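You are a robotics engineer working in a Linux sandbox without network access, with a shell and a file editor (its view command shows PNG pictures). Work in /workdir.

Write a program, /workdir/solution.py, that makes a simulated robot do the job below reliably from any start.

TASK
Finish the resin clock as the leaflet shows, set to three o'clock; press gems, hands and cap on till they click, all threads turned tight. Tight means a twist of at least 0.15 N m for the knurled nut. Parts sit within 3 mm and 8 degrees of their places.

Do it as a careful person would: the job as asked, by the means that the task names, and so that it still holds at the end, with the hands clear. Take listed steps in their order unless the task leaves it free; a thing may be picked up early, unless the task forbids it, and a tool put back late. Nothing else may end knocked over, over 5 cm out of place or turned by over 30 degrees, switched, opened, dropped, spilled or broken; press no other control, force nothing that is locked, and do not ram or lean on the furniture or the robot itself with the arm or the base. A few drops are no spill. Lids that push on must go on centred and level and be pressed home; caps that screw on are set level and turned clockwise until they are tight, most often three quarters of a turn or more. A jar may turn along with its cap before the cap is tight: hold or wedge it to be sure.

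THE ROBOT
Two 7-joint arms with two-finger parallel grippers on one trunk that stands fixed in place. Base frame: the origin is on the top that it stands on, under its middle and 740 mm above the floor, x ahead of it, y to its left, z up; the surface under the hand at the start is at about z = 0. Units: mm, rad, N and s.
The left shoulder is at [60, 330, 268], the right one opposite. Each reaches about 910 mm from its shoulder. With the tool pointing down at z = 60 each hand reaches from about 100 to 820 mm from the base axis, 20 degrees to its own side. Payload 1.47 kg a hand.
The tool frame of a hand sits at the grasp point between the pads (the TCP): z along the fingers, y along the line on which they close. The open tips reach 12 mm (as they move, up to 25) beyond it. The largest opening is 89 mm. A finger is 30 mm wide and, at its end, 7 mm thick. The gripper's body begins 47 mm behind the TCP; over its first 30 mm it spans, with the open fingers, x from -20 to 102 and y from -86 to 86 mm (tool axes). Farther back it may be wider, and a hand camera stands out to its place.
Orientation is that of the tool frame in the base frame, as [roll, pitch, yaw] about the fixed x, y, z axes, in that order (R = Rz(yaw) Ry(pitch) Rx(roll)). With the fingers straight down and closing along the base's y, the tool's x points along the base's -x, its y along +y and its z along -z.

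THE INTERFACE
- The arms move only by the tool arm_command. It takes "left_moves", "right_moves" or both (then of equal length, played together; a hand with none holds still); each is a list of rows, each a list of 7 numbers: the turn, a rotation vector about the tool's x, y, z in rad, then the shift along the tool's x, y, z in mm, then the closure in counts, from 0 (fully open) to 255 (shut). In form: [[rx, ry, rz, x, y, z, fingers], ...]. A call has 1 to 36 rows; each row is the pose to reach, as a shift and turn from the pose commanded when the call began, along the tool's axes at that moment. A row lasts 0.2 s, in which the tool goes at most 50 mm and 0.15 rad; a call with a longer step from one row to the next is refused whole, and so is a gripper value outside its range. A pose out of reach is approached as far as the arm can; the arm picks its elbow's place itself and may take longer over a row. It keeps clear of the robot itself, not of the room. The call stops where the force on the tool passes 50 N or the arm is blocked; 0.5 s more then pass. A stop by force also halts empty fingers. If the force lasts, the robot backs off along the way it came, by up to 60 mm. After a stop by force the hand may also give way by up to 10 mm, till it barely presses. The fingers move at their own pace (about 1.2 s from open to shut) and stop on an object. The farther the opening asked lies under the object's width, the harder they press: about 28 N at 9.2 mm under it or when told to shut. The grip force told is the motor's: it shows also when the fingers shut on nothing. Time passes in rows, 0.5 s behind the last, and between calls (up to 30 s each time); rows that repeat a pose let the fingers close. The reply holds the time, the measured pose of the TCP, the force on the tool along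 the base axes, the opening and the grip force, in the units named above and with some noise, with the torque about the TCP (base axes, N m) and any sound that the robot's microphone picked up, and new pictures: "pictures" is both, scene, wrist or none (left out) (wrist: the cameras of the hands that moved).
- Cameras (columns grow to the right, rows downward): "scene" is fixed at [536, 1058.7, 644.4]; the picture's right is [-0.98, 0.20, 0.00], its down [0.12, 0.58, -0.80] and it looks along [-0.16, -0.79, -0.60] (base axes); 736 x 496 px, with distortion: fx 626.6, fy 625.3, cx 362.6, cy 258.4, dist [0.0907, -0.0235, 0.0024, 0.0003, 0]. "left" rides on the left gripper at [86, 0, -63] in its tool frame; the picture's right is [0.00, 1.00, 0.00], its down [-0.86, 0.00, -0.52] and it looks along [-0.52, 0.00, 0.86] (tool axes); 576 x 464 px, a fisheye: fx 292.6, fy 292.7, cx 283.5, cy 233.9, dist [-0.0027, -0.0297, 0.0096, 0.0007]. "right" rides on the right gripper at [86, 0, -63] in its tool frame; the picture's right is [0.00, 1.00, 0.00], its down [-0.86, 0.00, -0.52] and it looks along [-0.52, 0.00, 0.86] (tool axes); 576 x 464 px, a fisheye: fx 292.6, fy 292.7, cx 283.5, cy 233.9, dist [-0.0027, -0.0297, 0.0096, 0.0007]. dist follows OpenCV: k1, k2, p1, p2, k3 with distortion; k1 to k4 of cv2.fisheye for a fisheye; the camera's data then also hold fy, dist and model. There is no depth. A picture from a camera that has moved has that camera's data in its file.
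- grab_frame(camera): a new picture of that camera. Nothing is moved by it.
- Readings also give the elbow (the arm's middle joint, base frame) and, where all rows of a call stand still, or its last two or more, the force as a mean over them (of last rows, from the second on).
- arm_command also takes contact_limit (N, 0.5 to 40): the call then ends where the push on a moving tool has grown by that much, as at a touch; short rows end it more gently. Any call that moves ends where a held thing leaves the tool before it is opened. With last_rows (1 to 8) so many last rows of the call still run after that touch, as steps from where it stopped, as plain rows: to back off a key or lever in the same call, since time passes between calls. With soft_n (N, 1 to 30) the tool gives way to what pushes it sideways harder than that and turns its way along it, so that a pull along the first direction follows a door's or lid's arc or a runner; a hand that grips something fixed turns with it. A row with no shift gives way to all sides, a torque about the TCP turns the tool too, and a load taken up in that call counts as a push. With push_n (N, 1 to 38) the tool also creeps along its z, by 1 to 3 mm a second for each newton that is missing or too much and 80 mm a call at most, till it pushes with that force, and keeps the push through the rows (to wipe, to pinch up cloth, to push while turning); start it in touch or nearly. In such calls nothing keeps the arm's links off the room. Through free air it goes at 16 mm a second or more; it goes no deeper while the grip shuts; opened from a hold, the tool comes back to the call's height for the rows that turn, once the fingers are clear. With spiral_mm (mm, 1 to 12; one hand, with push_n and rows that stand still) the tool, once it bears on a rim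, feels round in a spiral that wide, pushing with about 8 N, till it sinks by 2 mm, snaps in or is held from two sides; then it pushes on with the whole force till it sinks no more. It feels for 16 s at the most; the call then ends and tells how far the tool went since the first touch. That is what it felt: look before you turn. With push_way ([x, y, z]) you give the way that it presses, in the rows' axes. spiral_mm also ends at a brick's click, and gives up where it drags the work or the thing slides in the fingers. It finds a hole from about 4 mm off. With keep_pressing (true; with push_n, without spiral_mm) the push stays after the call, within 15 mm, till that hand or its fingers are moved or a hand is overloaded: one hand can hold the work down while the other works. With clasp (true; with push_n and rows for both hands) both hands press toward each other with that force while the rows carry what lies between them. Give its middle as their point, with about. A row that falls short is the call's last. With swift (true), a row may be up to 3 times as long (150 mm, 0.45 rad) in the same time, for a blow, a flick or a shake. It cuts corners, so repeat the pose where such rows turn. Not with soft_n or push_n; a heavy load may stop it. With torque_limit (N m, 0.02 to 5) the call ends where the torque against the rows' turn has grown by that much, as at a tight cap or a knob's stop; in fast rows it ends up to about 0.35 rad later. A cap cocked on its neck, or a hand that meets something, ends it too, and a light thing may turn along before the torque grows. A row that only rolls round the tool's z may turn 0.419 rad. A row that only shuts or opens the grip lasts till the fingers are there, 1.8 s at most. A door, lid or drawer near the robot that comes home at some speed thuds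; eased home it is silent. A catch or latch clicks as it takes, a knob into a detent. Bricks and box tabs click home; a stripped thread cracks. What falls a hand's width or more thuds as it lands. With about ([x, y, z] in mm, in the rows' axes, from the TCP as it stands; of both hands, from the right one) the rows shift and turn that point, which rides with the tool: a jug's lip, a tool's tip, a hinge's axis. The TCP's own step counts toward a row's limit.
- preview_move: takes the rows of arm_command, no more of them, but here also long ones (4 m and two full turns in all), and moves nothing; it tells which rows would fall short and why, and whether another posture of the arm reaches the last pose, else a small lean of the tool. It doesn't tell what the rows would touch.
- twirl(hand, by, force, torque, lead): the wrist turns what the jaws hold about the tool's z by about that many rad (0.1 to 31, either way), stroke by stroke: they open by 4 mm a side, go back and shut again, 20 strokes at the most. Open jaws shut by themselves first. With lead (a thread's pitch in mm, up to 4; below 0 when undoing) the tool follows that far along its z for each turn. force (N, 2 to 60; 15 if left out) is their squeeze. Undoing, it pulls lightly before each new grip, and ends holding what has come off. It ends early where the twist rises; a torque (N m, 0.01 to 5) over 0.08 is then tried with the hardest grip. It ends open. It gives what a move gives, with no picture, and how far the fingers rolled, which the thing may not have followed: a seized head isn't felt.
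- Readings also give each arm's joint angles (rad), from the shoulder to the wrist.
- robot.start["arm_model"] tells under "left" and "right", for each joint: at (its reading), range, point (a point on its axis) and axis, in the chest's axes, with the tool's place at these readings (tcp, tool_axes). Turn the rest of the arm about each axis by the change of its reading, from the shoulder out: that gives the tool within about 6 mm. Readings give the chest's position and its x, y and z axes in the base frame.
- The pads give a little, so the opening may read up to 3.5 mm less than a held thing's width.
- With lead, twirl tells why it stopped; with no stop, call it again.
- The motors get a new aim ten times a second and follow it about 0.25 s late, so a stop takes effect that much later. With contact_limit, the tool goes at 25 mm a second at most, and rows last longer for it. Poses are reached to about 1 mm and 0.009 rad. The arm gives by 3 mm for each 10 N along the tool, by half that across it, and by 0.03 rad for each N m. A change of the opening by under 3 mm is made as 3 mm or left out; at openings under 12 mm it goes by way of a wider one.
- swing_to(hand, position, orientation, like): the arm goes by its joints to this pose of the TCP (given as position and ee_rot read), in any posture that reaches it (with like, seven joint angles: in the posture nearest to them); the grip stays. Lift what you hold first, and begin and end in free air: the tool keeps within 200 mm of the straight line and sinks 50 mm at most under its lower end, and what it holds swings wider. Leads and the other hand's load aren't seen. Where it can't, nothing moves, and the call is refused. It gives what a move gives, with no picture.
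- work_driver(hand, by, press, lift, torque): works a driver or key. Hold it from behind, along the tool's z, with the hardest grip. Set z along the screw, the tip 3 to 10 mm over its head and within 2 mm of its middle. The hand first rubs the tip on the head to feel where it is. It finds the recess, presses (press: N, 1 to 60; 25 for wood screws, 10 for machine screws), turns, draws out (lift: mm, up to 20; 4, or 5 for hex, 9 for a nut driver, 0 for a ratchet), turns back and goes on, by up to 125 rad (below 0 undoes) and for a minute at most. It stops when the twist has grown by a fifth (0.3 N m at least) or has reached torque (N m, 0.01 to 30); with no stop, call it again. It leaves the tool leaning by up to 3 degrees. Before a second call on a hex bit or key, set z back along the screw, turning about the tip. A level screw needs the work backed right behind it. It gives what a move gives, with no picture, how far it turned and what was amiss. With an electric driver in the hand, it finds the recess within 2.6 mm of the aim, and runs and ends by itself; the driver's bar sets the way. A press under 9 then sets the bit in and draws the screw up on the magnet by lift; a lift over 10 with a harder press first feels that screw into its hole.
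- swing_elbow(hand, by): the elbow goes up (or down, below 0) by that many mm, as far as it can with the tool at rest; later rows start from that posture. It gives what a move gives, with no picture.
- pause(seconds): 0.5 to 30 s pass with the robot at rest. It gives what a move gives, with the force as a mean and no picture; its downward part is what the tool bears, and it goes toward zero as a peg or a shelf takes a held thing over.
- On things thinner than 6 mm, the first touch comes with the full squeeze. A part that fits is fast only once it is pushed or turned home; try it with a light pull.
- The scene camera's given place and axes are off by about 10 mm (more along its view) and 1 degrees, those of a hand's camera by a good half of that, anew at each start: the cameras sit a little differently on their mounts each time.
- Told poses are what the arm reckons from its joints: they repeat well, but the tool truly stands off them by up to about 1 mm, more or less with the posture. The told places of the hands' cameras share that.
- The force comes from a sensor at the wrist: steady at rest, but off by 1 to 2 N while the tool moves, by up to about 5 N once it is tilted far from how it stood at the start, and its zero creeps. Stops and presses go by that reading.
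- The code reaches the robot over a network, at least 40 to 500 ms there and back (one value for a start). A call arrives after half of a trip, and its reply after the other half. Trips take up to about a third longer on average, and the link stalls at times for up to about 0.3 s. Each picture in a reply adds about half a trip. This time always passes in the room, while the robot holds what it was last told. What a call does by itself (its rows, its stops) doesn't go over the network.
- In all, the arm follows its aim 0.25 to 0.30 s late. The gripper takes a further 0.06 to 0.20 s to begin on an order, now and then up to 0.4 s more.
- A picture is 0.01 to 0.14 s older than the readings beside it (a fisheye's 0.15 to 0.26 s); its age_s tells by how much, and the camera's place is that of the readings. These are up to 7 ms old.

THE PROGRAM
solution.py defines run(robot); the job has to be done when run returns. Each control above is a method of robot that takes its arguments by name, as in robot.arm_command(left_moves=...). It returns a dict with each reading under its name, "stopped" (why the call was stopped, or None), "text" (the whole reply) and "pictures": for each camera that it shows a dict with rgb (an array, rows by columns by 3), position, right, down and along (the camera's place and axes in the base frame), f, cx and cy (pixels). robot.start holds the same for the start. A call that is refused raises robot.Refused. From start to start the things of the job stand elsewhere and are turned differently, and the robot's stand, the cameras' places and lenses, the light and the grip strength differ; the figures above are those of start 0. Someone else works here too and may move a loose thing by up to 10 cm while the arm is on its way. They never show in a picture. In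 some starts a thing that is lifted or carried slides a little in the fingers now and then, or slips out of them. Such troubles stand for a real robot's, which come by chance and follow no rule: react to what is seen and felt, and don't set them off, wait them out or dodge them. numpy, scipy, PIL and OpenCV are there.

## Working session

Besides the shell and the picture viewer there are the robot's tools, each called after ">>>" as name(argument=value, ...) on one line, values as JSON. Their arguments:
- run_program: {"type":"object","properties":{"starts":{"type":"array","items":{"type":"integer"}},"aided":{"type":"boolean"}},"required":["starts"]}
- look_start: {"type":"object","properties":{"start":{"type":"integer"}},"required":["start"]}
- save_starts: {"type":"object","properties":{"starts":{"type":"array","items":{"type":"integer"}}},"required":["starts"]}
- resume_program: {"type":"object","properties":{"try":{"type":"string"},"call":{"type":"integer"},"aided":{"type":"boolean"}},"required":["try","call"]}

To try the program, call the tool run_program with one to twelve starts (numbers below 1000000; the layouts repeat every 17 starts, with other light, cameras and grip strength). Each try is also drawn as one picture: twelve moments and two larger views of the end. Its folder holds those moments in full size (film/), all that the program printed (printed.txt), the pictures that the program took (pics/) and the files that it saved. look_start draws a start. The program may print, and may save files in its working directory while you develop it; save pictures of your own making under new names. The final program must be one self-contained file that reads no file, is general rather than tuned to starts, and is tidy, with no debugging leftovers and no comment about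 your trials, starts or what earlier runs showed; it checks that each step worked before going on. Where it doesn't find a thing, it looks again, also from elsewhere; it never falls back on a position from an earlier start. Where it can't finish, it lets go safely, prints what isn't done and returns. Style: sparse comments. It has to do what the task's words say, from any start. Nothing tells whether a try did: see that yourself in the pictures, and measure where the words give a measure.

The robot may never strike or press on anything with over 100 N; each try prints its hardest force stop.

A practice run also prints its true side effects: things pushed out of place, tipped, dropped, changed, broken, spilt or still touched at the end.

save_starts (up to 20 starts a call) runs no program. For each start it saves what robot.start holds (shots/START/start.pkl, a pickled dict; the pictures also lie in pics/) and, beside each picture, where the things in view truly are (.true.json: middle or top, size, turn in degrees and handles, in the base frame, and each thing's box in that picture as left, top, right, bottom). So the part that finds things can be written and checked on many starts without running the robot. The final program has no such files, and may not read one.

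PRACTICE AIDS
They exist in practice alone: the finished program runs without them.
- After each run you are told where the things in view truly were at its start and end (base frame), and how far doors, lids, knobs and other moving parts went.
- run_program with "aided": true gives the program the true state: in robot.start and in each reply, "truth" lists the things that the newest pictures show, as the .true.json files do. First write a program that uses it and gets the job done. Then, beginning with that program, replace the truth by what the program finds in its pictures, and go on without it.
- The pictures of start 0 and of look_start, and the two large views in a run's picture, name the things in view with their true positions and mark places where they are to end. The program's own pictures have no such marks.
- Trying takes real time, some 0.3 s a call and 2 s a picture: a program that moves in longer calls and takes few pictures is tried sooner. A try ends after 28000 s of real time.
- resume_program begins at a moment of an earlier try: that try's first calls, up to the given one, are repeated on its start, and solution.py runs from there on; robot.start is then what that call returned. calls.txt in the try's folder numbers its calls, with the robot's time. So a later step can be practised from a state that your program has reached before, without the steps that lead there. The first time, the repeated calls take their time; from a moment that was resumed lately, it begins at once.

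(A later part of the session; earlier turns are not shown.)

>>> run_program(starts=[1,3,4,5,7,8,9,13], aided=true)

```text
start 1: the program ran to its end; ended at 1046 s after 457 calls; force stops 0; side effects: none; picture: runs/027_start1/film.png
truly, at the start (base frame, mm): pink rosette middle [426.0, -507.0, 4.0], turned 118.0 degrees; red gem middle [457.0, -25.0, 11.0], turned 90.0 degrees; red gem middle [475.0, 24.0, 11.0], turned -170.0 degrees; black gem middle [283.0, 222.0, 11.0], turned 31.0 degrees; orange gem middle [99.0, -201.0, 11.0], turned -2.0 degrees; orange gem middle [66.0, -164.0, 11.0], turned 119.0 degrees; black gem middle [244.0, 109.0, 17.0], turned -90.0 degrees; green gem middle [471.0, 145.0, 11.0], turned -116.0 degrees; green gem middle [304.0, -80.0, 11.0], turned 95.0 degrees; black gem middle [106.0, 24.0, 11.0], turned -121.0 degrees; purple gem middle [424.0, 108.0, 11.0], turned 174.0 degrees; purple gem middle [480.0, 75.0, 11.0], turned 58.0 degrees; black gem middle [103.0, -105.0, 11.0], turned -104.0 degrees; knurled nut middle [226.0, -503.0, 5.0], turned -136.0 degrees; hour hand middle [393.0, -442.0, 5.0], turned 3.0 degrees; minute hand middle [198.0, -650.0, 5.0], turned -112.0 degrees
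truly, at the end (base frame, mm): pink rosette middle [426.0, -507.0, 4.0], turned 118.0 degrees; red gem middle [457.0, -25.0, 11.0], turned 90.0 degrees; red gem middle [475.0, 24.0, 11.0], turned -170.0 degrees; black gem middle [380.0, -710.0, 11.0], turned -74.0 degrees; orange gem middle [99.0, -201.0, 11.0], turned -2.0 degrees; orange gem middle [66.0, -164.0, 11.0], turned 119.0 degrees; black gem middle [-5.0, -744.0, 11.0], turned -10.0 degrees; green gem middle [471.0, 145.0, 11.0], turned -116.0 degrees; green gem middle [304.0, -80.0, 11.0], turned 95.0 degrees; black gem middle [310.0, -315.0, 35.0], turned -170.0 degrees; purple gem middle [424.0, 108.0, 11.0], turned 174.0 degrees; purple gem middle [480.0, 75.0, 11.0], turned 58.0 degrees; black gem middle [406.0, -220.0, 35.0], turned 91.0 degrees; knurled nut middle [226.0, -503.0, 5.0], turned -136.0 degrees; hour hand middle [393.0, -442.0, 5.0], turned 3.0 degrees; minute hand middle [198.0, -650.0, 5.0], turned -112.0 degrees
Stopped: the black gem at 6 would not go on. Not done: black gem at 6, black gem at 9, red gem at 1, red gem at 2, orange gem at 4, orange gem at 5, purple gem at 10, purple gem at 11, green gem at 7, green gem at 8, rosette, nut, hour hand at 3, minute hand at 12, cap.
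events press+ set_down mount set_down mount search set_down mount unwind set_down mount set_down mount set_down mount set_down mount set_down mount unwind set_down mount search take- set_down set_down mount set_down mount calls 369 927s

start 3: the program ran to its end; ended at 1450 s after 686 calls; force stops 0; side effects: none; picture: runs/027_start3/film.png
truly, at the start (base frame, mm): pink rosette middle [451.0, -453.0, 4.0], turned 81.0 degrees; red gem middle [118.0, -108.0, 11.0], turned -65.0 degrees; red gem middle [194.0, -130.0, 11.0], turned -85.0 degrees; black gem middle [286.0, 267.0, 11.0], turned -66.0 degrees; orange gem middle [486.0, 119.0, 11.0], turned 90.0 degrees; orange gem middle [530.0, 154.0, 11.0], turned 27.0 degrees; black gem middle [481.0, 32.0, 11.0], turned 144.0 degrees; green gem middle [353.0, -405.0, 11.0], turned -133.0 degrees; green gem middle [450.0, 177.0, 11.0], turned -95.0 degrees; black gem middle [134.0, -159.0, 11.0], turned 65.0 degrees; purple gem middle [441.0, 124.0, 11.0], turned 58.0 degrees; purple gem middle [164.0, 11.0, 11.0], turned 90.0 degrees; black gem middle [150.0, -49.0, 11.0], turned -138.0 degrees; knurled nut middle [367.0, -485.0, 5.0], turned 160.0 degrees; hour hand middle [282.0, -354.0, 5.0], turned -65.0 degrees; minute hand middle [278.0, -551.0, 5.0], turned 129.0 degrees
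truly, at the end (base frame, mm): pink rosette middle [360.0, -171.0, 36.0], turned -137.0 degrees; red gem middle [441.0, -220.0, 35.0], turned 128.0 degrees; red gem middle [405.0, -254.0, 35.0], turned 108.0 degrees; black gem middle [357.0, -265.0, 35.0], turned 127.0 degrees; orange gem middle [277.0, -215.0, 35.0], turned -64.0 degrees; orange gem middle [310.0, -251.0, 35.0], turned 130.0 degrees; black gem middle [455.0, -173.0, 35.0], turned -22.0 degrees; green gem middle [279.0, -120.0, 35.0], turned 60.0 degrees; green gem middle [315.0, -87.0, 35.0], turned 128.0 degrees; black gem middle [265.0, -167.0, 35.0], turned -27.0 degrees; purple gem middle [444.0, -125.0, 35.0], turned -94.0 degrees; purple gem middle [410.0, -89.0, 35.0], turned 177.0 degrees; black gem middle [363.0, -75.0, 35.0], turned 70.0 degrees; knurled nut middle [360.0, -170.0, 44.0], turned -12.0 degrees; hour hand middle [360.0, -194.0, 56.0], turned -90.0 degrees; minute hand middle [396.0, -171.0, 65.0], turned -92.0 degrees
events press+ unwind press+ press+ press+ press+ press+ press+ press+ press+ calls 566 1473s

start 4: the program ran to its end; ended at 2032 s after 864 calls; force stops 0; side effects: none; picture: runs/027_start4/film.png
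truly, at the start (base frame, mm): pink rosette middle [557.0, -257.0, 4.0], turned 118.0 degrees; red gem middle [84.0, -31.0, 11.0], turned -152.0 degrees; red gem middle [257.0, 90.0, 11.0], turned -46.0 degrees; black gem middle [453.0, 7.0, 11.0], turned -26.0 degrees; orange gem middle [133.0, 160.0, 11.0], turned 79.0 degrees; orange gem middle [299.0, -10.0, 9.0], turned 45.0 degrees; black gem middle [280.0, 126.0, 11.0], turned 99.0 degrees; green gem middle [138.0, -109.0, 11.0], turned -140.0 degrees; green gem middle [95.0, 203.0, 11.0], turned -127.0 degrees; black gem middle [238.0, -258.0, 11.0], turned -140.0 degrees; purple gem middle [59.0, -78.0, 11.0], turned -143.0 degrees; purple gem middle [41.0, 134.0, 11.0], turned 32.0 degrees; black gem middle [336.0, 57.0, 11.0], turned 1.0 degrees; knurled nut middle [549.0, -336.0, 5.0], turned 21.0 degrees; hour hand middle [644.0, -261.0, 5.0], turned 134.0 degrees; minute hand middle [569.0, -161.0, 5.0], turned -45.0 degrees
truly, at the end (base frame, mm): pink rosette middle [374.0, -148.0, 36.0], turned -91.0 degrees; red gem middle [467.0, -126.0, 35.0], turned 141.0 degrees; red gem middle [466.0, -175.0, 35.0], turned 161.0 degrees; black gem middle [310.0, -79.0, 35.0], turned -163.0 degrees; orange gem middle [397.0, -241.0, 35.0], turned 149.0 degrees; orange gem middle [348.0, -239.0, 35.0], turned 97.0 degrees; black gem middle [306.0, -214.0, 35.0], turned -53.0 degrees; green gem middle [282.0, -170.0, 35.0], turned 99.0 degrees; green gem middle [284.0, -121.0, 35.0], turned -7.0 degrees; black gem middle [444.0, -83.0, 35.0], turned 8.0 degrees; purple gem middle [353.0, -56.0, 35.0], turned -56.0 degrees; purple gem middle [402.0, -57.0, 35.0], turned -104.0 degrees; black gem middle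 [440.0, -217.0, 35.0], turned -165.0 degrees; knurled nut middle [375.0, -148.0, 44.0], turned -177.0 degrees; hour hand middle [392.0, -165.0, 56.0], turned -45.0 degrees; minute hand middle [401.0, -123.0, 65.0], turned -46.0 degrees
events press+ press+ unwind press+ set_down set_down press+ press+ press+ press+ press+ set_down insert- search recover mount set_down search take- unwind set_down press+ calls 707 2002s

start 5: the program ran to its end; ended at 2156 s after 1114 calls; force stops 0; side effects: none; picture: runs/027_start5/film.png
truly, at the start (base frame, mm): pink rosette middle [352.0, -555.0, 4.0], turned -79.0 degrees; red gem middle [137.0, -26.0, 11.0], turned 105.0 degrees; red gem middle [504.0, -80.0, 11.0], turned 36.0 degrees; black gem middle [457.0, 13.0, 11.0], turned 177.0 degrees; orange gem middle [239.0, 249.0, 11.0], turned 64.0 degrees; orange gem middle [175.0, -122.0, 11.0], turned -150.0 degrees; black gem middle [404.0, 204.0, 12.0], turned -112.0 degrees; green gem middle [113.0, -108.0, 11.0], turned 3.0 degrees; green gem middle [162.0, 43.0, 11.0], turned 43.0 degrees; black gem middle [469.0, 141.0, 11.0], turned -150.0 degrees; purple gem middle [304.0, 250.0, 11.0], turned -83.0 degrees; purple gem middle [480.0, 59.0, 11.0], turned 45.0 degrees; black gem middle [508.0, -126.0, 11.0], turned -164.0 degrees; knurled nut middle [231.0, -464.0, 5.0], turned 152.0 degrees; hour hand middle [468.0, -497.0, 5.0], turned 76.0 degrees; minute hand middle [334.0, -475.0, 5.0], turned 118.0 degrees
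truly, at the end (base frame, mm): pink rosette middle [360.0, -170.0, 36.0], turned 89.0 degrees; red gem middle [405.0, -254.0, 35.0], turned -25.0 degrees; red gem middle [441.0, -220.0, 35.0], turned 51.0 degrees; black gem middle [357.0, -265.0, 35.0], turned 10.0 degrees; orange gem middle [310.0, -251.0, 35.0], turned 62.0 degrees; orange gem middle [276.0, -215.0, 35.0], turned 57.0 degrees; black gem middle [363.0, -75.0, 35.0], turned 79.0 degrees; green gem middle [315.0, -86.0, 35.0], turned -128.0 degrees; green gem middle [279.0, -120.0, 35.0], turned 146.0 degrees; black gem middle [265.0, -167.0, 35.0], turned 73.0 degrees; purple gem middle [444.0, -125.0, 35.0], turned -136.0 degrees; purple gem middle [410.0, -89.0, 35.0], turned -106.0 degrees; black gem middle [455.0, -173.0, 35.0], turned 44.0 degrees; knurled nut middle [360.0, -170.0, 44.0], turned 1.0 degrees; hour hand middle [360.0, -194.0, 56.0], turned -91.0 degrees; minute hand middle [396.0, -170.0, 65.0], turned -89.0 degrees
events unwind press+ press+ unwind set_down search take- take- set_down search survey set_down press+ search recover mount set_down search recover set_down set_down set_down set_down press+ press+ press+ press+ press+ search recover mount set_down set_down unwind press+ press+ press+ press+ set_down press+ calls 895 2099s

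start 7: the program ran to its end; ended at 1472 s after 737 calls; force stops 0; side effects: none; picture: runs/027_start7/film.png
truly, at the start (base frame, mm): pink rosette middle [318.0, 366.0, 4.0], turned -157.0 degrees; red gem middle [360.0, 343.0, 11.0], turned -5.0 degrees; red gem middle [681.0, 268.0, 11.0], turned 131.0 degrees; black gem middle [388.0, 393.0, 11.0], turned 69.0 degrees; orange gem middle [603.0, 471.0, 17.0], turned 87.0 degrees; orange gem middle [731.0, 282.0, 11.0], turned 127.0 degrees; black gem middle [629.0, 262.0, 11.0], turned 64.0 degrees; green gem middle [331.0, 461.0, 11.0], turned 110.0 degrees; green gem middle [574.0, 244.0, 11.0], turned -80.0 degrees; black gem middle [763.0, 401.0, 11.0], turned 134.0 degrees; purple gem middle [693.0, 347.0, 11.0], turned -16.0 degrees; purple gem middle [591.0, 149.0, 11.0], turned -161.0 degrees; black gem middle [773.0, 343.0, 11.0], turned -90.0 degrees; knurled nut middle [192.0, -61.0, 5.0], turned 129.0 degrees; hour hand middle [291.0, 57.0, 5.0], turned -71.0 degrees; minute hand middle [112.0, 166.0, 5.0], turned 163.0 degrees
truly, at the end (base frame, mm): pink rosette middle [417.0, 191.0, 36.0], turned 44.0 degrees; red gem middle [390.0, 100.0, 35.0], turned 8.0 degrees; red gem middle [439.0, 99.0, 35.0], turned -125.0 degrees; black gem middle [483.0, 122.0, 35.0], turned 157.0 degrees; orange gem middle [325.0, 169.0, 35.0], turned 175.0 degrees; orange gem middle [326.0, 218.0, 35.0], turned -159.0 degrees; black gem middle [348.0, 125.0, 35.0], turned -177.0 degrees; green gem middle [395.0, 283.0, 35.0], turned -162.0 degrees; green gem middle [444.0, 282.0, 35.0], turned 68.0 degrees; black gem middle [352.0, 260.0, 35.0], turned 118.0 degrees; purple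 gem middle [508.0, 164.0, 35.0], turned 147.0 degrees; purple gem middle [510.0, 213.0, 35.0], turned 54.0 degrees; black gem middle [486.0, 256.0, 35.0], turned 29.0 degrees; knurled nut middle [417.0, 191.0, 44.0], turned -88.0 degrees; hour hand middle [400.0, 174.0, 56.0], turned -135.0 degrees; minute hand middle [443.0, 166.0, 65.0], turned -134.0 degrees
events unwind press+ press+ press+ press+ unwind press+ press+ insert- search recover mount press+ set_down press+ calls 613 1537s

start 8: the program ran to its end; ended at 1488 s after 795 calls; force stops 0; side effects: none; picture: runs/027_start8/film.png
truly, at the start (base frame, mm): pink rosette middle [428.0, -443.0, 4.0], turned -27.0 degrees; red gem middle [124.0, 120.0, 11.0], turned -12.0 degrees; red gem middle [224.0, -280.0, 11.0], turned -160.0 degrees; black gem middle [315.0, 52.0, 11.0], turned -173.0 degrees; orange gem middle [361.0, 13.0, 11.0], turned -20.0 degrees; orange gem middle [334.0, -17.0, 11.0], turned 96.0 degrees; black gem middle [142.0, -193.0, 11.0], turned 135.0 degrees; green gem middle [319.0, -334.0, 11.0], turned -111.0 degrees; green gem middle [245.0, -147.0, 11.0], turned -131.0 degrees; black gem middle [173.0, -224.0, 11.0], turned -167.0 degrees; purple gem middle [137.0, -86.0, 11.0], turned 33.0 degrees; purple gem middle [186.0, -168.0, 11.0], turned -39.0 degrees; black gem middle [263.0, 113.0, 11.0], turned -108.0 degrees; knurled nut middle [569.0, -270.0, 5.0], turned 41.0 degrees; hour hand middle [587.0, -532.0, 5.0], turned -143.0 degrees; minute hand middle [625.0, -350.0, 5.0], turned 161.0 degrees
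truly, at the end (base frame, mm): pink rosette middle [410.0, -184.0, 36.0], turned 89.0 degrees; red gem middle [503.0, -162.0, 35.0], turned 47.0 degrees; red gem middle [501.0, -211.0, 35.0], turned -13.0 degrees; black gem middle [476.0, -253.0, 35.0], turned 22.0 degrees; orange gem middle [432.0, -276.0, 35.0], turned 173.0 degrees; orange gem middle [383.0, -275.0, 35.0], turned 64.0 degrees; black gem middle [341.0, -249.0, 35.0], turned 103.0 degrees; green gem middle [318.0, -206.0, 35.0], turned 22.0 degrees; green gem middle [319.0, -157.0, 35.0], turned -57.0 degrees; black gem middle [479.0, -118.0, 35.0], turned 133.0 degrees; purple gem middle [388.0, -91.0, 35.0], turned -121.0 degrees; purple gem middle [437.0, -93.0, 35.0], turned -70.0 degrees; black gem middle [345.0, -115.0, 35.0], turned -136.0 degrees; knurled nut middle [410.0, -184.0, 44.0], turned -178.0 degrees; hour hand middle [427.0, -200.0, 56.0], turned -44.0 degrees; minute hand middle [435.0, -158.0, 65.0], turned -44.0 degrees
events press+ press+ press+ search take- unwind press+ press+ press+ press+ press+ press+ press+ insert- search recover mount survey unwind press+ insert- search recover mount calls 644 1512s

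start 9: the program ran to its end; ended at 1538 s after 722 calls; force stops 0; side effects: none; picture: runs/027_start9/film.png
truly, at the start (base frame, mm): pink rosette middle [541.0, -586.0, 4.0], turned -74.0 degrees; red gem middle [67.0, 76.0, 11.0], turned 45.0 degrees; red gem middle [297.0, 28.0, 11.0], turned 40.0 degrees; black gem middle [351.0, 5.0, 11.0], turned -42.0 degrees; orange gem middle [189.0, -271.0, 11.0], turned 35.0 degrees; orange gem middle [203.0, 101.0, 11.0], turned -45.0 degrees; black gem middle [168.0, -194.0, 11.0], turned 121.0 degrees; green gem middle [405.0, -43.0, 11.0], turned 170.0 degrees; green gem middle [264.0, 133.0, 11.0], turned -64.0 degrees; black gem middle [112.0, -135.0, 11.0], turned -139.0 degrees; purple gem middle [164.0, -301.0, 11.0], turned -179.0 degrees; purple gem middle [269.0, -121.0, 11.0], turned -79.0 degrees; black gem middle [335.0, -37.0, 11.0], turned 145.0 degrees; knurled nut middle [577.0, -443.0, 5.0], turned 134.0 degrees; hour hand middle [302.0, -539.0, 5.0], turned 76.0 degrees; minute hand middle [566.0, -317.0, 5.0], turned 109.0 degrees
truly, at the end (base frame, mm): pink rosette middle [374.0, -219.0, 36.0], turned 89.0 degrees; red gem middle [466.0, -245.0, 35.0], turned -1.0 degrees; red gem middle [467.0, -196.0, 35.0], turned -140.0 degrees; black gem middle [309.0, -150.0, 35.0], turned 166.0 degrees; orange gem middle [398.0, -311.0, 35.0], turned -12.0 degrees; orange gem middle [349.0, -310.0, 35.0], turned 134.0 degrees; black gem middle [444.0, -153.0, 35.0], turned -120.0 degrees; green gem middle [284.0, -193.0, 35.0], turned -55.0 degrees; green gem middle [283.0, -242.0, 35.0], turned 115.0 degrees; black gem middle [307.0, -285.0, 35.0], turned 175.0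 degrees; purple gem middle [401.0, -128.0, 35.0], turned -137.0 degrees; purple gem middle [352.0, -127.0, 35.0], turned -5.0 degrees; black gem middle [441.0, -287.0, 35.0], turned -141.0 degrees; knurled nut middle [375.0, -219.0, 44.0], turned -55.0 degrees; hour hand middle [392.0, -236.0, 56.0], turned -45.0 degrees; minute hand middle [401.0, -194.0, 65.0], turned -47.0 degrees
events press+ press+ press+ press+ press+ unwind press+ press+ press+ unwind unwind press+ press+ calls 601 1579s

start 13: the program ran to its end; ended at 1810 s after 901 calls; force stops 2, the hardest at 80 N; side effects: none; picture: runs/027_start13/film.png
truly, at the start (base frame, mm): pink rosette middle [165.0, 12.0, 4.0], turned -163.0 degrees; red gem middle [703.0, 314.0, 11.0], turned -98.0 degrees; red gem middle [366.0, 368.0, 11.0], turned 60.0 degrees; black gem middle [253.0, 391.0, 11.0], turned 102.0 degrees; orange gem middle [473.0, 421.0, 11.0], turned -4.0 degrees; orange gem middle [620.0, 277.0, 8.0], turned 115.0 degrees; black gem middle [605.0, 228.0, 11.0], turned -154.0 degrees; green gem middle [653.0, 303.0, 11.0], turned -4.0 degrees; green gem middle [791.0, 398.0, 11.0], turned -17.0 degrees; black gem middle [602.0, 549.0, 11.0], turned 56.0 degrees; purple gem middle [401.0, 409.0, 11.0], turned 66.0 degrees; purple gem middle [368.0, 497.0, 11.0], turned 45.0 degrees; black gem middle [337.0, 400.0, 11.0], turned 179.0 degrees; knurled nut middle [265.0, 99.0, 5.0], turned -116.0 degrees; hour hand middle [37.0, 170.0, 5.0], turned -92.0 degrees; minute hand middle [283.0, 5.0, 5.0], turned 21.0 degrees
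truly, at the end (base frame, mm): pink rosette middle [417.0, 190.0, 36.0], turned -136.0 degrees; red gem middle [390.0, 100.0, 35.0], turned 6.0 degrees; red gem middle [439.0, 99.0, 35.0], turned 163.0 degrees; black gem middle [348.0, 126.0, 35.0], turned 55.0 degrees; orange gem middle [326.0, 218.0, 35.0], turned 41.0 degrees; orange gem middle [325.0, 169.0, 35.0], turned -50.0 degrees; black gem middle [486.0, 256.0, 35.0], turned -141.0 degrees; green gem middle [444.0, 282.0, 35.0], turned 131.0 degrees; green gem middle [395.0, 283.0, 35.0], turned -17.0 degrees; black gem middle [352.0, 260.0, 35.0], turned 159.0 degrees; purple gem middle [510.0, 213.0, 35.0], turned 171.0 degrees; purple gem middle [508.0, 164.0, 35.0], turned 89.0 degrees; black gem middle [482.0, 122.0, 35.0], turned -93.0 degrees; knurled nut middle [417.0, 191.0, 44.0], turned 47.0 degrees; hour hand middle [400.0, 174.0, 56.0], turned -135.0 degrees; minute hand middle [443.0, 165.0, 65.0], turned -135.0 degrees
events unwind press+ set_down set_down press+ press+ set_down set_down set_down press+ unwind press+ press+ press+ press+ set_down press+ unwind press+ set_down press+ calls 743 1818s
```

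```bash
cd /workdir && ls && wc -l src/* && cat build.py && cat debug_tail.py
```

```text
__pycache__
ba.py
build.py
cam.py
collect.py
colours.pkl
data.py
debug_tail.py
dev.py
devrun.py
ed.py
exp.py
exp_drop.py
lg.py
mont.py
old_base.py
pics
runs
shots
solution.py
src
src_v1
start0
t1.py
t2.py
t3.py
t4.py
t5.py
truth.pkl
v
x13.npy
  328 src/a_base.py
   94 src/b_dial.py
  196 src/c_parts.py
  208 src/d_room.py
  166 src/e_look.py
  145 src/f_hand.py
  225 src/g_job.py
 1362 total
import sys, glob
def source(parts=None):
    return ''.join(open(f).read() for f in sorted(glob.glob('/workdir/src/[a-h]_*.py')) if parts is None or f.split('/')[-1][0] in parts)
if __name__ == '__main__':
    text = source() + (open('/workdir/debug_tail.py').read() if 'debug' in sys.argv else '')
    compile(text, 'solution', 'exec')
    open('/workdir/solution.py', 'w').write(text)


# ---- development logging ----
import time as _time, pickle as _pickle, functools as _ft, traceback as _tb
np.set_printoptions(suppress=True, precision=1, linewidth=200)
_log = open('log.txt', 'w', buffering=1); _S = {'n': 0, 'depth': 0, 't0': _time.time(), 'cases': [], 'truth': []}
def _say(*a): print('  ' * _S['depth'] + ' '.join(str(x) for x in a), file=_log)
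def _d(x):
    if isinstance(x, Part): return f'<{x.kind.name} {x.middle} yaw {np.degrees(x.yaw) % 360:.0f} tilt {np.degrees(x.tilt):.0f} fl {x.floor:.0f} m {x.match:.2f} s {x.score:.0f} mg {x.margin:.0f}>'
    if isinstance(x, Grip): return f'<grip {x.part.kind.name} yaw {np.degrees(split(x.R)[0]) % 360:.0f} lean {x.lean:.2f} swing {x.swing:.2f} depth {x.depth:.1f} tip {x.tip} open {x.opening}>'
    if isinstance(x, Arm): return x.side[0]
    if isinstance(x, Step): return x.name
    if isinstance(x, np.ndarray): return str(x) if x.ndim == 1 else ''
    if isinstance(x, (list, tuple)): return ' '.join(_d(y) for y in x)
    return '' if isinstance(x, View) or hasattr(x, '__next__') else str(x)
def _wrap(cls, name):
    f = getattr(cls, name, None)
    if f is None: return
    @_ft.wraps(f)
    def g(self, *a, **k):
        _say(f'> {name} #{_S["n"]}', _d(a)); _S['depth'] += 1
        try: r = f(self, *a, **k)
        finally: _S['depth'] -= 1
        _say(f'< {name}', _d(r), f'[{_time.time() - _S["t0"]:.0f}s]')
        if name == 'survey':
            for p in self.room.parts: _say('   ', _d(p))
        if name in ('examine', 'inspect') and r is not None:
            t = [t for t in _S['truth'] if apart(t['centre'], r.middle) < (45 if r.kind.bladed else 15)]
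            _say('   truth', [(x['name'], x['centre'], x['yaw'], x['tilt']) for x in t])
        if name in ('recover', 'set_down', 'search', 'press', 'align') or name in ('take', 'mount', 'insert', 'inspect') and not r or name == 'survey' and _S['n'] > 160:
            _S.setdefault('events', []).append(name + ('' if r is None else '+' if r else '-'))
        return r
    setattr(cls, name, g)
for _n in 'survey calibrate park search examine choose take set_down recover fetch find_hole insert press tighten straighten mount inspect align finish'.split(): _wrap(Job, _n)
_call = Rig.call
def _logged(self, name, **a):
    r = _call(self, name, **a); _S['n'] += 1
    if r.get('truth'): _S['truth'] = r['truth']
    for arm in self.arms:
        h = arm.side
        if h + '_moves' in a or a.get('hand') == h:
            o = {k: v for k, v in a.items() if k not in ('left_moves', 'right_moves', 'hand', 'push_way') and v != 'none'}
            extra = [l[:150] for l in r['text'].split('\n') if l.startswith(('heard', 'stopped')) or 'reach' in l or 'went since' in l or 'twist' in l or 'rolled' in l]
            extra = [l for l in extra if 'changed by as much' not in l] + ['TOUCH'] * any('changed by as much' in l for l in extra)
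            _say(f". #{_S['n']} {r['t']:.0f}", h[0], name if name != 'arm_command' else '', o or '', arm.tip, 'F', arm.read('wrist_force'), 'g', arm.gap, *(['q', arm.read('joint angles')] if np.abs(arm.read('joint angles')[[2,4]]).max()>.7 else []), *extra * (name != 'swing_elbow'))
    return r
Rig.call = _logged
_identify = identify
def identify(views, place, kinds, floors, upright=False):
    r = _identify(views, place, kinds, floors, upright)
    if not upright and len(kinds) == 1:
        _S['cases'].append(([(cv2.imencode('.png', v.rgb)[1], {k: x for k, x in v.picture.items() if k != 'rgb'}, v.p, v.R, v.balance, v.gap) for v in views], place, kinds[0].name, floors, _S['truth']))
    return r
_run = run
def run(robot):
    try: _run(robot)
    except Exception: print(_tb.format_exc()[-900:])
    print('events', ' '.join(_S.get('events', [])), f'calls {_S["n"]} {_time.time() - _S["t0"]:.0f}s')
    if robot.start.get('truth'): _pickle.dump(_S['cases'], open('cases.pkl', 'wb'))

_path, _reaches, _insert = Room.path, Arm.reaches, Job.insert
def _p(self, *a, **k):
    r = _path(self, *a, **k)
    if r is None: _say('! no path', a[1])
    return r
def _r(self, poses):
    r = _reaches(self, poses)
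    if not r: _say('! no reach', poses[-1][0], _S.get('why', ''))
    return r
Room.path, Arm.reaches = _p, _r
_touch = Job.touch
def _t(self, arm, tip, R, *a):
    if arm.load and _S['truth'] and arm.load is not _S.get('load'):
        _S['load'] = arm.load; arm.look(); m = arm.tip + arm.R @ arm.load.middle
        _say('! held', [(x['name'], arm.R.T @ (x['centre'] - m), x['yaw'], x['tilt']) for x in _S['truth'] if x['centre'][2] > m[2] - 9 and apart(x['centre'], m) < (45 if arm.load.kind.bladed else 12)])
    return _touch(self, arm, tip, R, *a)
Job.touch = _t
_unwind = Arm.unwind
def _u(self): _S.setdefault('events', []).append('unwind'); _unwind(self)
Arm.unwind = _u
_init = Rig.__init__
def _i(self, robot):
    _init(self, robot)
    class R:
        def __getattr__(s, n): return getattr(robot, n)
        def preview_move(s, **k):
            r = robot.preview_move(**k); _S['why'] = r['text'].split('(row')[-1][:110]; return r
    self.robot = R()
Rig.__init__ = _i
```

```bash
cd /workdir && cat src/a_base.py src/b_dial.py
```

```text
"""Finishes the resin clock as its leaflet shows. Units: mm, rad, N."""
import contextlib
import copy
import itertools
import re
from collections import namedtuple

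import cv2
import numpy as np
from scipy import ndimage
from scipy.optimize import least_squares, minimize
from scipy.spatial import ConvexHull
from scipy.spatial.distance import cdist
from scipy.spatial.transform import Rotation

UP = np.array([0.0, 0.0, 1.0])
TOOL_DOWN = np.diag([-1.0, 1.0, -1.0])
SIDE = {'left': 1, 'right': -1}
SHOULDER = {'left': np.array([60.0, 330.0, 0.0]), 'right': np.array([60.0, -330.0, 0.0])}
SHOULDER_Z = 268.0
CAMERA = np.array([86.0, 0.0, -88.0])  # in the tool's axes, from between the fingertips
TIP = 25.0  # from the TCP to the fingertips
OPEN, SHUT = 89.0, 0.0
CARRY, HOVER = 110.0, 55.0

DIAL_Z, DIAL_R, HOLE_R = 32.0, 118.0, 95.0
PLATE_Z, HOLDER_Z, SPINDLE_TOP = 20.0, 15.0, 76.0


class Trouble(Exception):
    pass


def norm(v):
    return np.linalg.norm(v, axis=-1)


def unit(v):
    return v / norm(v)[..., None]


def apart(a, b):
    return norm(np.asarray(a)[..., :2] - np.asarray(b)[..., :2])


def wrap(angle, period=2 * np.pi):
    return (angle + period / 2) % period - period / 2


def ramp(x, low, high):
    return np.clip((x - low) / (high - low), 0, 1)


def turn(vector):
    return cv2.Rodrigues(np.asarray(vector, float))[0]


def heading(angle):
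    return np.array([np.cos(angle), np.sin(angle), 0.0])


def bearing(v):
    return float(np.arctan2(v[1], v[0]))


def at_height(p, z):
    return np.array([p[0], p[1], z], float)


def around(count):
    return np.arange(count) * 2 * np.pi / count


def attitude(yaw, tilt=0.0):
    """Turned to yaw, then tipped so that the top leans toward yaw."""
    return turn(UP * yaw) @ turn([0, tilt, 0])


def tool(yaw, lean=0.0):
    """Fingers down with the camera looking toward yaw; a positive lean takes the camera higher."""
    return attitude(yaw, lean) @ TOOL_DOWN


def split(R):
    """Yaw and remaining tilt (a rotation vector) of a tool orientation."""
    _, _, z, w = Rotation.from_matrix(R @ TOOL_DOWN).as_quat()
    yaw = wrap(2 * np.arctan2(z, w))
    return yaw, Rotation.from_matrix(tool(yaw).T @ R).as_rotvec()


class Frame:
    """A place on the table with axes as on the leaflet: right, up (toward yaw) and height."""

    def __init__(self, x, y, yaw):
        self.centre, self.yaw = np.array([x, y, 0.0]), yaw
        self.axes = np.array([heading(yaw - np.pi / 2), heading(yaw), UP])

    def local(self, points):
        return (points - self.centre) @ self.axes.T

    def point(self, right, up, z):
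        return self.centre + np.stack(np.broadcast_arrays(right, up, z), -1) @ self.axes

    def toward(self, hour):
        return self.yaw - hour * np.pi / 6

    def holes(self):
        return self.point(HOLE_R * np.sin(around(12)), HOLE_R * np.cos(around(12)), DIAL_Z)


class View:
    """A picture with its camera; mount is a correction (shift, turn) in the camera's axes."""

    def __init__(self, picture, mount=None, balance=1.0, gap=OPEN):
        self.picture, self.rgb, self.balance, self.gap = picture, picture['rgb'], balance, gap
        u, _, vt = np.linalg.svd(np.array([picture['right'], picture['down'], picture['along']], float).T)
        self.R, self.p = u @ vt, np.array(picture['position'], float)
        if mount is not None:
            self.p, self.R = self.p + self.R @ mount[:3], self.R @ turn(mount[3:])
        self.focal = np.array([picture['f'], picture['fy']])
        self.centre = np.array([picture['cx'], picture['cy']])
        self.k = np.array(picture['dist'], float)
        self.fisheye = picture['model'] == 'fisheye'
        self.blank = np.zeros(self.rgb.shape[:2], np.uint8)

    def without(self, parts, margin=2.0):
        """The same view with parts blanked out."""
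        view = copy.copy(self)
        view.blank = self.blank.copy()
        for part in parts:
            for hull in part.kind.hulls:
                corners = cv2.convexHull(np.int32(self.project(part.foot + hull.points @ part.R.T).round()))
                cv2.fillConvexPoly(view.blank, corners, 1)
                cv2.polylines(view.blank, [corners], True, 1, int(1 + 2 * margin * self.focal[0] / norm(part.foot - self.p)))
        return view

    def stretch(self, angle):
        s = angle * angle
        return 1 + s * (self.k[0] + s * (self.k[1] + s * (self.k[2] + s * self.k[3])))

    def project(self, points):
        q = (np.asarray(points, float) - self.p) @ self.R
        r = np.hypot(q[..., 0], q[..., 1]) + 1e-9
        angle = np.minimum(np.arctan2(r, q[..., 2]), 1.45)
        if self.fisheye:
            spread = angle * self.stretch(angle)
        else:
            t = np.tan(np.minimum(angle, 1.0))
            spread = t * (1 + self.k[0] * t ** 2 + self.k[1] * t ** 4)
        return self.centre + self.focal * q[..., :2] * (spread / r)[..., None]

    def hit(self, pixels, z):
        q = (np.asarray(pixels, float) - self.centre) / self.focal
        angle = r = norm(q) + 1e-9
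        for _ in range(10):
            angle = r / self.stretch(angle)
        ray = np.concatenate([q * (np.sin(angle) / r)[..., None], np.cos(angle)[..., None]], -1) @ self.R.T
        return self.p + ray * ((z - self.p[2]) / np.minimum(ray[..., 2], -1e-3))[..., None]

    def sample(self, points, image=None):
        where = self.project(points).astype(np.float32)
        return cv2.remap(self.rgb if image is None else image, where[..., 0], where[..., 1], cv2.INTER_LINEAR)

    def shows(self, points):
        """Whether points are in the picture, clear of the lens's rim and of the gripper."""
        pixels = self.project(points)
        size = np.array(self.rgb.shape[1::-1])
        column, row = np.moveaxis(np.clip(pixels.round().astype(int), 0, size - 1), -1, 0)
        inside = np.all((pixels > 2) & (pixels < size - 3), -1) & (self.blank[row, column] == 0)
        if not self.fisheye:
            return inside
        u, v = np.moveaxis((pixels - self.centre) / self.focal, -1, 0)
        past_fingers = (v < 0.09 + 0.08 * ramp(self.gap, 50, OPEN)) | (np.abs(u) < 0.0038 * self.gap)
        return inside & (np.hypot(u, v) < 0.97) & (v < 0.6) & past_fingers


Load = namedtuple('Load', 'kind middle turn gap grip')  # middle and turn are in the tool's axes


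class Arm:
    """One arm; poses are (tip, R), with the tip between the fingertips."""

    def __init__(self, rig, side):
        self.rig, self.side, self.shoulder = rig, side, SHOULDER[side]
        self.opening, self.load = OPEN, None
        self.mount, self.balance = None, 1.0

    def read(self, name):
        return np.array(self.rig.reply[f'{self.side}_{name}'], float)

    @property
    def R(self):
        return Rotation.from_euler('xyz', self.read('ee_rot')).as_matrix()

    @property
    def tip(self):
        return self.read('position') + self.R[:, 2] * TIP

    @property
    def gap(self):
        return float(self.read('finger_gap'))

    def holds(self):
        return self.load is not None and self.gap > 0.6 * self.load.gap

    def counts(self):
        return 255 if self.opening <= SHUT else float(np.clip((89.3 - self.opening) / 0.35, 0, 255))

    def twist(self, tip, yaw):
        """The last joint's share of a yaw, zero in the middle of its range."""
        return wrap(yaw - bearing(tip - self.shoulder) - np.pi)

    def wrist(self, tip, R):
        """Where the last joint but one stands, off the tool's axis toward the shoulder."""
        on_axis = tip - 272 * R[:, 2]
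        inward = at_height(self.shoulder, SHOULDER_Z) - on_axis
        return on_axis + 76 * unit(inward - (inward @ R[:, 2]) * R[:, 2])

    def span(self, tip, R):
        return norm(self.wrist(tip, R) - at_height(self.shoulder, SHOULDER_Z))

    def strain(self, tip, R):
        """A penalty for poses near the ends of the arm's range."""
        sideways = abs(R[:, 2] @ heading(bearing(tip - self.shoulder) + np.pi / 2))
        return (max(self.span(tip, R) - 610, 0) + 0.5 * max(200 - apart(tip - 272 * R[:, 2], self.shoulder), 0)
                + 30 * max(abs(self.twist(tip, split(R)[0])) - 2.5, 0) + 120 * max(sideways - 0.3, 0))

    def wound(self):
        """Whether the upper arm or the forearm has rolled far out of the arm's plane."""
        return np.abs(self.read('joint angles')[[2, 4]]).max() > 1.0

    def unwind(self):
        tip, side = self.tip, SIDE[self.side]
        like = [-side * bearing(tip - self.shoulder), 0, 0, 1.5, 0, 1.4, side * self.twist(tip, split(self.R)[0])]
        with contextlib.suppress(self.rig.robot.Refused):
            self.rig.call('swing_to', hand=self.side, position=self.read('position').tolist(),
                          orientation=self.read('ee_rot').tolist(), like=[float(angle) for angle in like])

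    def spheres(self):
        """Spheres that wrap the arm's links as they stand."""
        sideways = heading(np.pi / 2 - SIDE[self.side] * self.read('joint angles')[0])
        root = at_height(self.shoulder, SHOULDER_Z)
        joints = [root, root + 62 * sideways, self.read('elbow'), self.wrist(self.tip, self.R), self.tip]
        return np.array([[*p, 62] for a, b in zip(joints, joints[1:]) for p in np.linspace(a, b, 5)])

    def route(self, stops, step=45.0):
        """Poses in small steps through the stops, turning the way the wrist has room for."""
        tip, (yaw, tilt) = self.tip, split(self.R)
        joint = SIDE[self.side] * self.read('joint angles')[6]
        twist = joint + wrap(self.twist(tip, yaw) - joint)
        poses = []
        for goal, R in stops:
            goal_yaw, goal_tilt = split(R)
            sweep = wrap(bearing(goal - self.shoulder) - bearing(tip - self.shoulder))
            change = wrap(goal_yaw - yaw)
            if abs(twist + change - sweep) > max(np.pi, abs(twist) + 0.15):
                change -= 2 * np.pi * np.sign(twist + change - sweep)
            turning = abs(change) + norm(goal_tilt - tilt)
            count = int(np.ceil(max(1, (norm(goal - tip) + TIP * turning) / step, turning / 0.13)))
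            for s in np.arange(1, count + 1) / count:
                poses.append((tip + s * (goal - tip), tool(yaw + s * change) @ turn(tilt + s * (goal_tilt - tilt))))
            tip, yaw, tilt, twist = goal, yaw + change, goal_tilt, twist + change - sweep
        return poses

    def rows(self, poses):
        p0, R0 = self.read('position'), self.R
        rows, spin = [], np.zeros(3)
        for tip, R in poses:
            short = Rotation.from_matrix(R0.T @ R).as_rotvec()
            spin = min((short + k * 2 * np.pi * short / (norm(short) + 1e-9) for k in (0, -1, 1)), key=lambda v: norm(v - spin))
            rows.append([*spin.tolist(), *(R0.T @ (tip - R[:, 2] * TIP - p0)).tolist(), self.counts()])
        return rows

    def reaches(self, poses):
        """Whether the arm could follow the poses; nothing moves."""
        sparse = poses[::-1][::len(poses) // 34 + 1][::-1]
        try:
            reply = self.rig.robot.preview_move(**{f'{self.side}_moves': self.rows(sparse)})
        except self.rig.robot.Refused:
            return False
        return 'would fall short' not in reply['text']

    def command(self, rows, look=False, **options):
        reply = self.rig.call('arm_command', **{f'{self.side}_moves': rows},
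                              pictures='wrist' if look else 'none', **options)
        return View(reply['pictures'][self.side], self.mount, self.balance, self.gap) if look else None

    def follow(self, poses, **options):
        """Runs the poses and tells whether the last one was reached without a stop."""
        while poses:
            poses = self.route(poses[:1]) + poses[1:]
            self.command(self.rows(poses[:22]), **options)
            poses = poses[22:]
            if self.rig.reply['stopped'] or 'out of reach' in self.rig.reply['text']:
                return False
        return True

    def move(self, tip, R, step=45.0, **options):
        return self.follow(self.route([(tip, R)], step), **options)

    def settle(self, tip, R, within=0.8):
        for _ in range(6):
            miss = tip - self.tip
            if norm(miss[:2]) < within and norm(miss) < 1.5 and np.linalg.norm(self.R - R) < 0.025:
                break
            self.move(tip - 0.4 * miss * (norm(miss) < 2.5), R, step=20)

    def stay(self, rows=1, **options):
        return self.command([[0.0] * 6 + [self.counts()]] * rows, **options)

    def grip(self, opening):
        self.opening = opening
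        self.stay()

    def look(self):
        return self.stay(look=True)


class Rig:
    def __init__(self, robot):
        self.robot, self.reply = robot, robot.start
        self.arms = [Arm(self, side) for side in SIDE]
        self.clicked, self.chance = False, np.random.default_rng(0)

    def call(self, name, **arguments):
        self.reply = getattr(self.robot, name)(**arguments)
        self.clicked |= bool(re.search(r'heard.*(snap|click)', self.reply['text']))
        return self.reply


def plane(middle, half, step, z):
    """Points of a level square; rows run along x and columns along y."""
    s = np.arange(-half, half + step / 2, step)
    x, y = np.meshgrid(middle[0] + s, middle[1] + s, indexing='ij')
    return np.stack([x, y, np.full_like(x, z)], -1)


def match(views, points, quality, pattern, size, yaws):
    """The frame in which a pattern (right, up -> weight) best fits a quality of the colours at the points."""
    votes, weights = np.zeros(points.shape[:2]), np.zeros(points.shape[:2])
    for view in views:
        steep = (view.p[2] - points[..., 2]) / norm(points - view.p)
        weight = view.shows(points) * ramp(steep, 0.3, 0.9) ** 2
        votes += weight * quality(view, points)
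        weights += weight
    seen = (votes / (weights + 0.02)).astype(np.float32)
    patch = plane([0, 0], size, norm(points[0, 1] - points[0, 0]), 0)
    best, frame = 0.3, None
    for yaw in yaws:
        kernel = pattern(*np.moveaxis(Frame(0, 0, yaw).local(patch), -1, 0)[:2])
        score = cv2.filter2D(seen, -1, kernel / kernel.clip(0).sum(), borderType=cv2.BORDER_CONSTANT)
        cell = np.unravel_index(score.argmax(), score.shape)
        if score[cell] > best:
            best, frame = score[cell], Frame(*points[cell][:2], yaw)
    return frame


def rough_dial(views):
    """Matches the dial's half of blue sea."""
    def blue(view, points):
        rgb = view.sample(points, cv2.GaussianBlur(view.rgb, (0, 0), 1.2)).astype(float)
        return ramp((rgb[..., 2] - rgb[..., 0]) / (rgb.max(-1) + 10), 0.1, 0.25)

    def sea(right, up):
        radius = np.hypot(right, up)
        return np.where((radius < DIAL_R) & (up < 9), 1.0, -0.7 * (radius < 150))

    return match(views, plane([400, 0], 700, 5.0, DIAL_Z), blue, sea, 150, around(72))


def dark_spots(view, middle, half=150):
    """Pixels at the centres of hole-sized dark spots at the dial's height."""
    step = 0.5
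    points = plane(middle, half, step, DIAL_Z)
    level = view.sample(points, view.rgb.max(-1)).astype(np.float32)
    ground = cv2.morphologyEx(cv2.GaussianBlur(level, (0, 0), 1.5), cv2.MORPH_CLOSE, np.ones((25, 25), np.uint8))
    labels, _ = ndimage.label(cv2.GaussianBlur(level, (0, 0), 1) < 0.55 * ground)
    spots = []
    for i, box in enumerate(ndimage.find_objects(labels), 1):
        blob = points[box][labels[box] == i]
        if 12 < len(blob) * step ** 2 < 60 and np.ptp(blob, axis=0).max() < 10 and view.shows(blob).all():
            spots.append(view.project(blob.mean(0)))
    return np.array(spots).reshape(-1, 2)


def ring_of_holes(spots, guess):
    """The hours and indices of the spots that form a ring of holes, turned as near to the guess as they allow."""
    z = spots[:, 0] + 1j * spots[:, 1]
    best, found = 4.5, None
    for (a, b), steps in itertools.product(itertools.permutations(z, 2), range(2, 7)):
        spoke = (a - b) / (1 - np.exp(1j * steps * np.pi / 6))
        if 0.8 < abs(spoke) / HOLE_R < 1.2:
            yaw = guess.yaw + wrap(np.angle(spoke) - guess.yaw, np.pi / 6)
            misses = np.abs((a - spoke + abs(spoke) * np.exp(1j * (yaw - around(12))))[:, None] - z)
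            score = ramp(misses.min(1), 12, 3).sum()
            if score > best:
                hours = np.flatnonzero(misses.min(1) < 10)
                best, found = score, (hours, misses.argmin(1)[hours])
    return found


def calibrate(views, guess):
    """The camera's mount and the dial's frame from views of the holes, or None if they disagree."""
    sightings = []
    for view in views:
        pixels = dark_spots(view, guess.centre)
        ring = ring_of_holes(view.hit(pixels, DIAL_Z), guess)
        if ring:
            sightings.append((view.picture, ring[0], pixels[ring[1]]))
    if len(sightings) < 4:
        return None

    def errors(x):
        holes = Frame(*x[6:]).holes()
        return np.concatenate([(View(picture, x[:6]).project(holes[hours]) - pixels).ravel()
                               for picture, hours, pixels in sightings] + [x[:3] / 40, x[3:6] / 0.08])

    x = np.r_[np.zeros(6), guess.centre[:2], guess.yaw]
    for loss, scale in (('soft_l1', 5.0), ('cauchy', 0.7)):
        fit = least_squares(errors, x, loss=loss, f_scale=scale, x_scale=[1, 1, 1, 0.005, 0.005, 0.005, 1, 1, 0.01])
        x = fit.x
    return (x[:6], Frame(*x[6:])) if np.median(np.abs(fit.fun)) < 0.8 else None
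```

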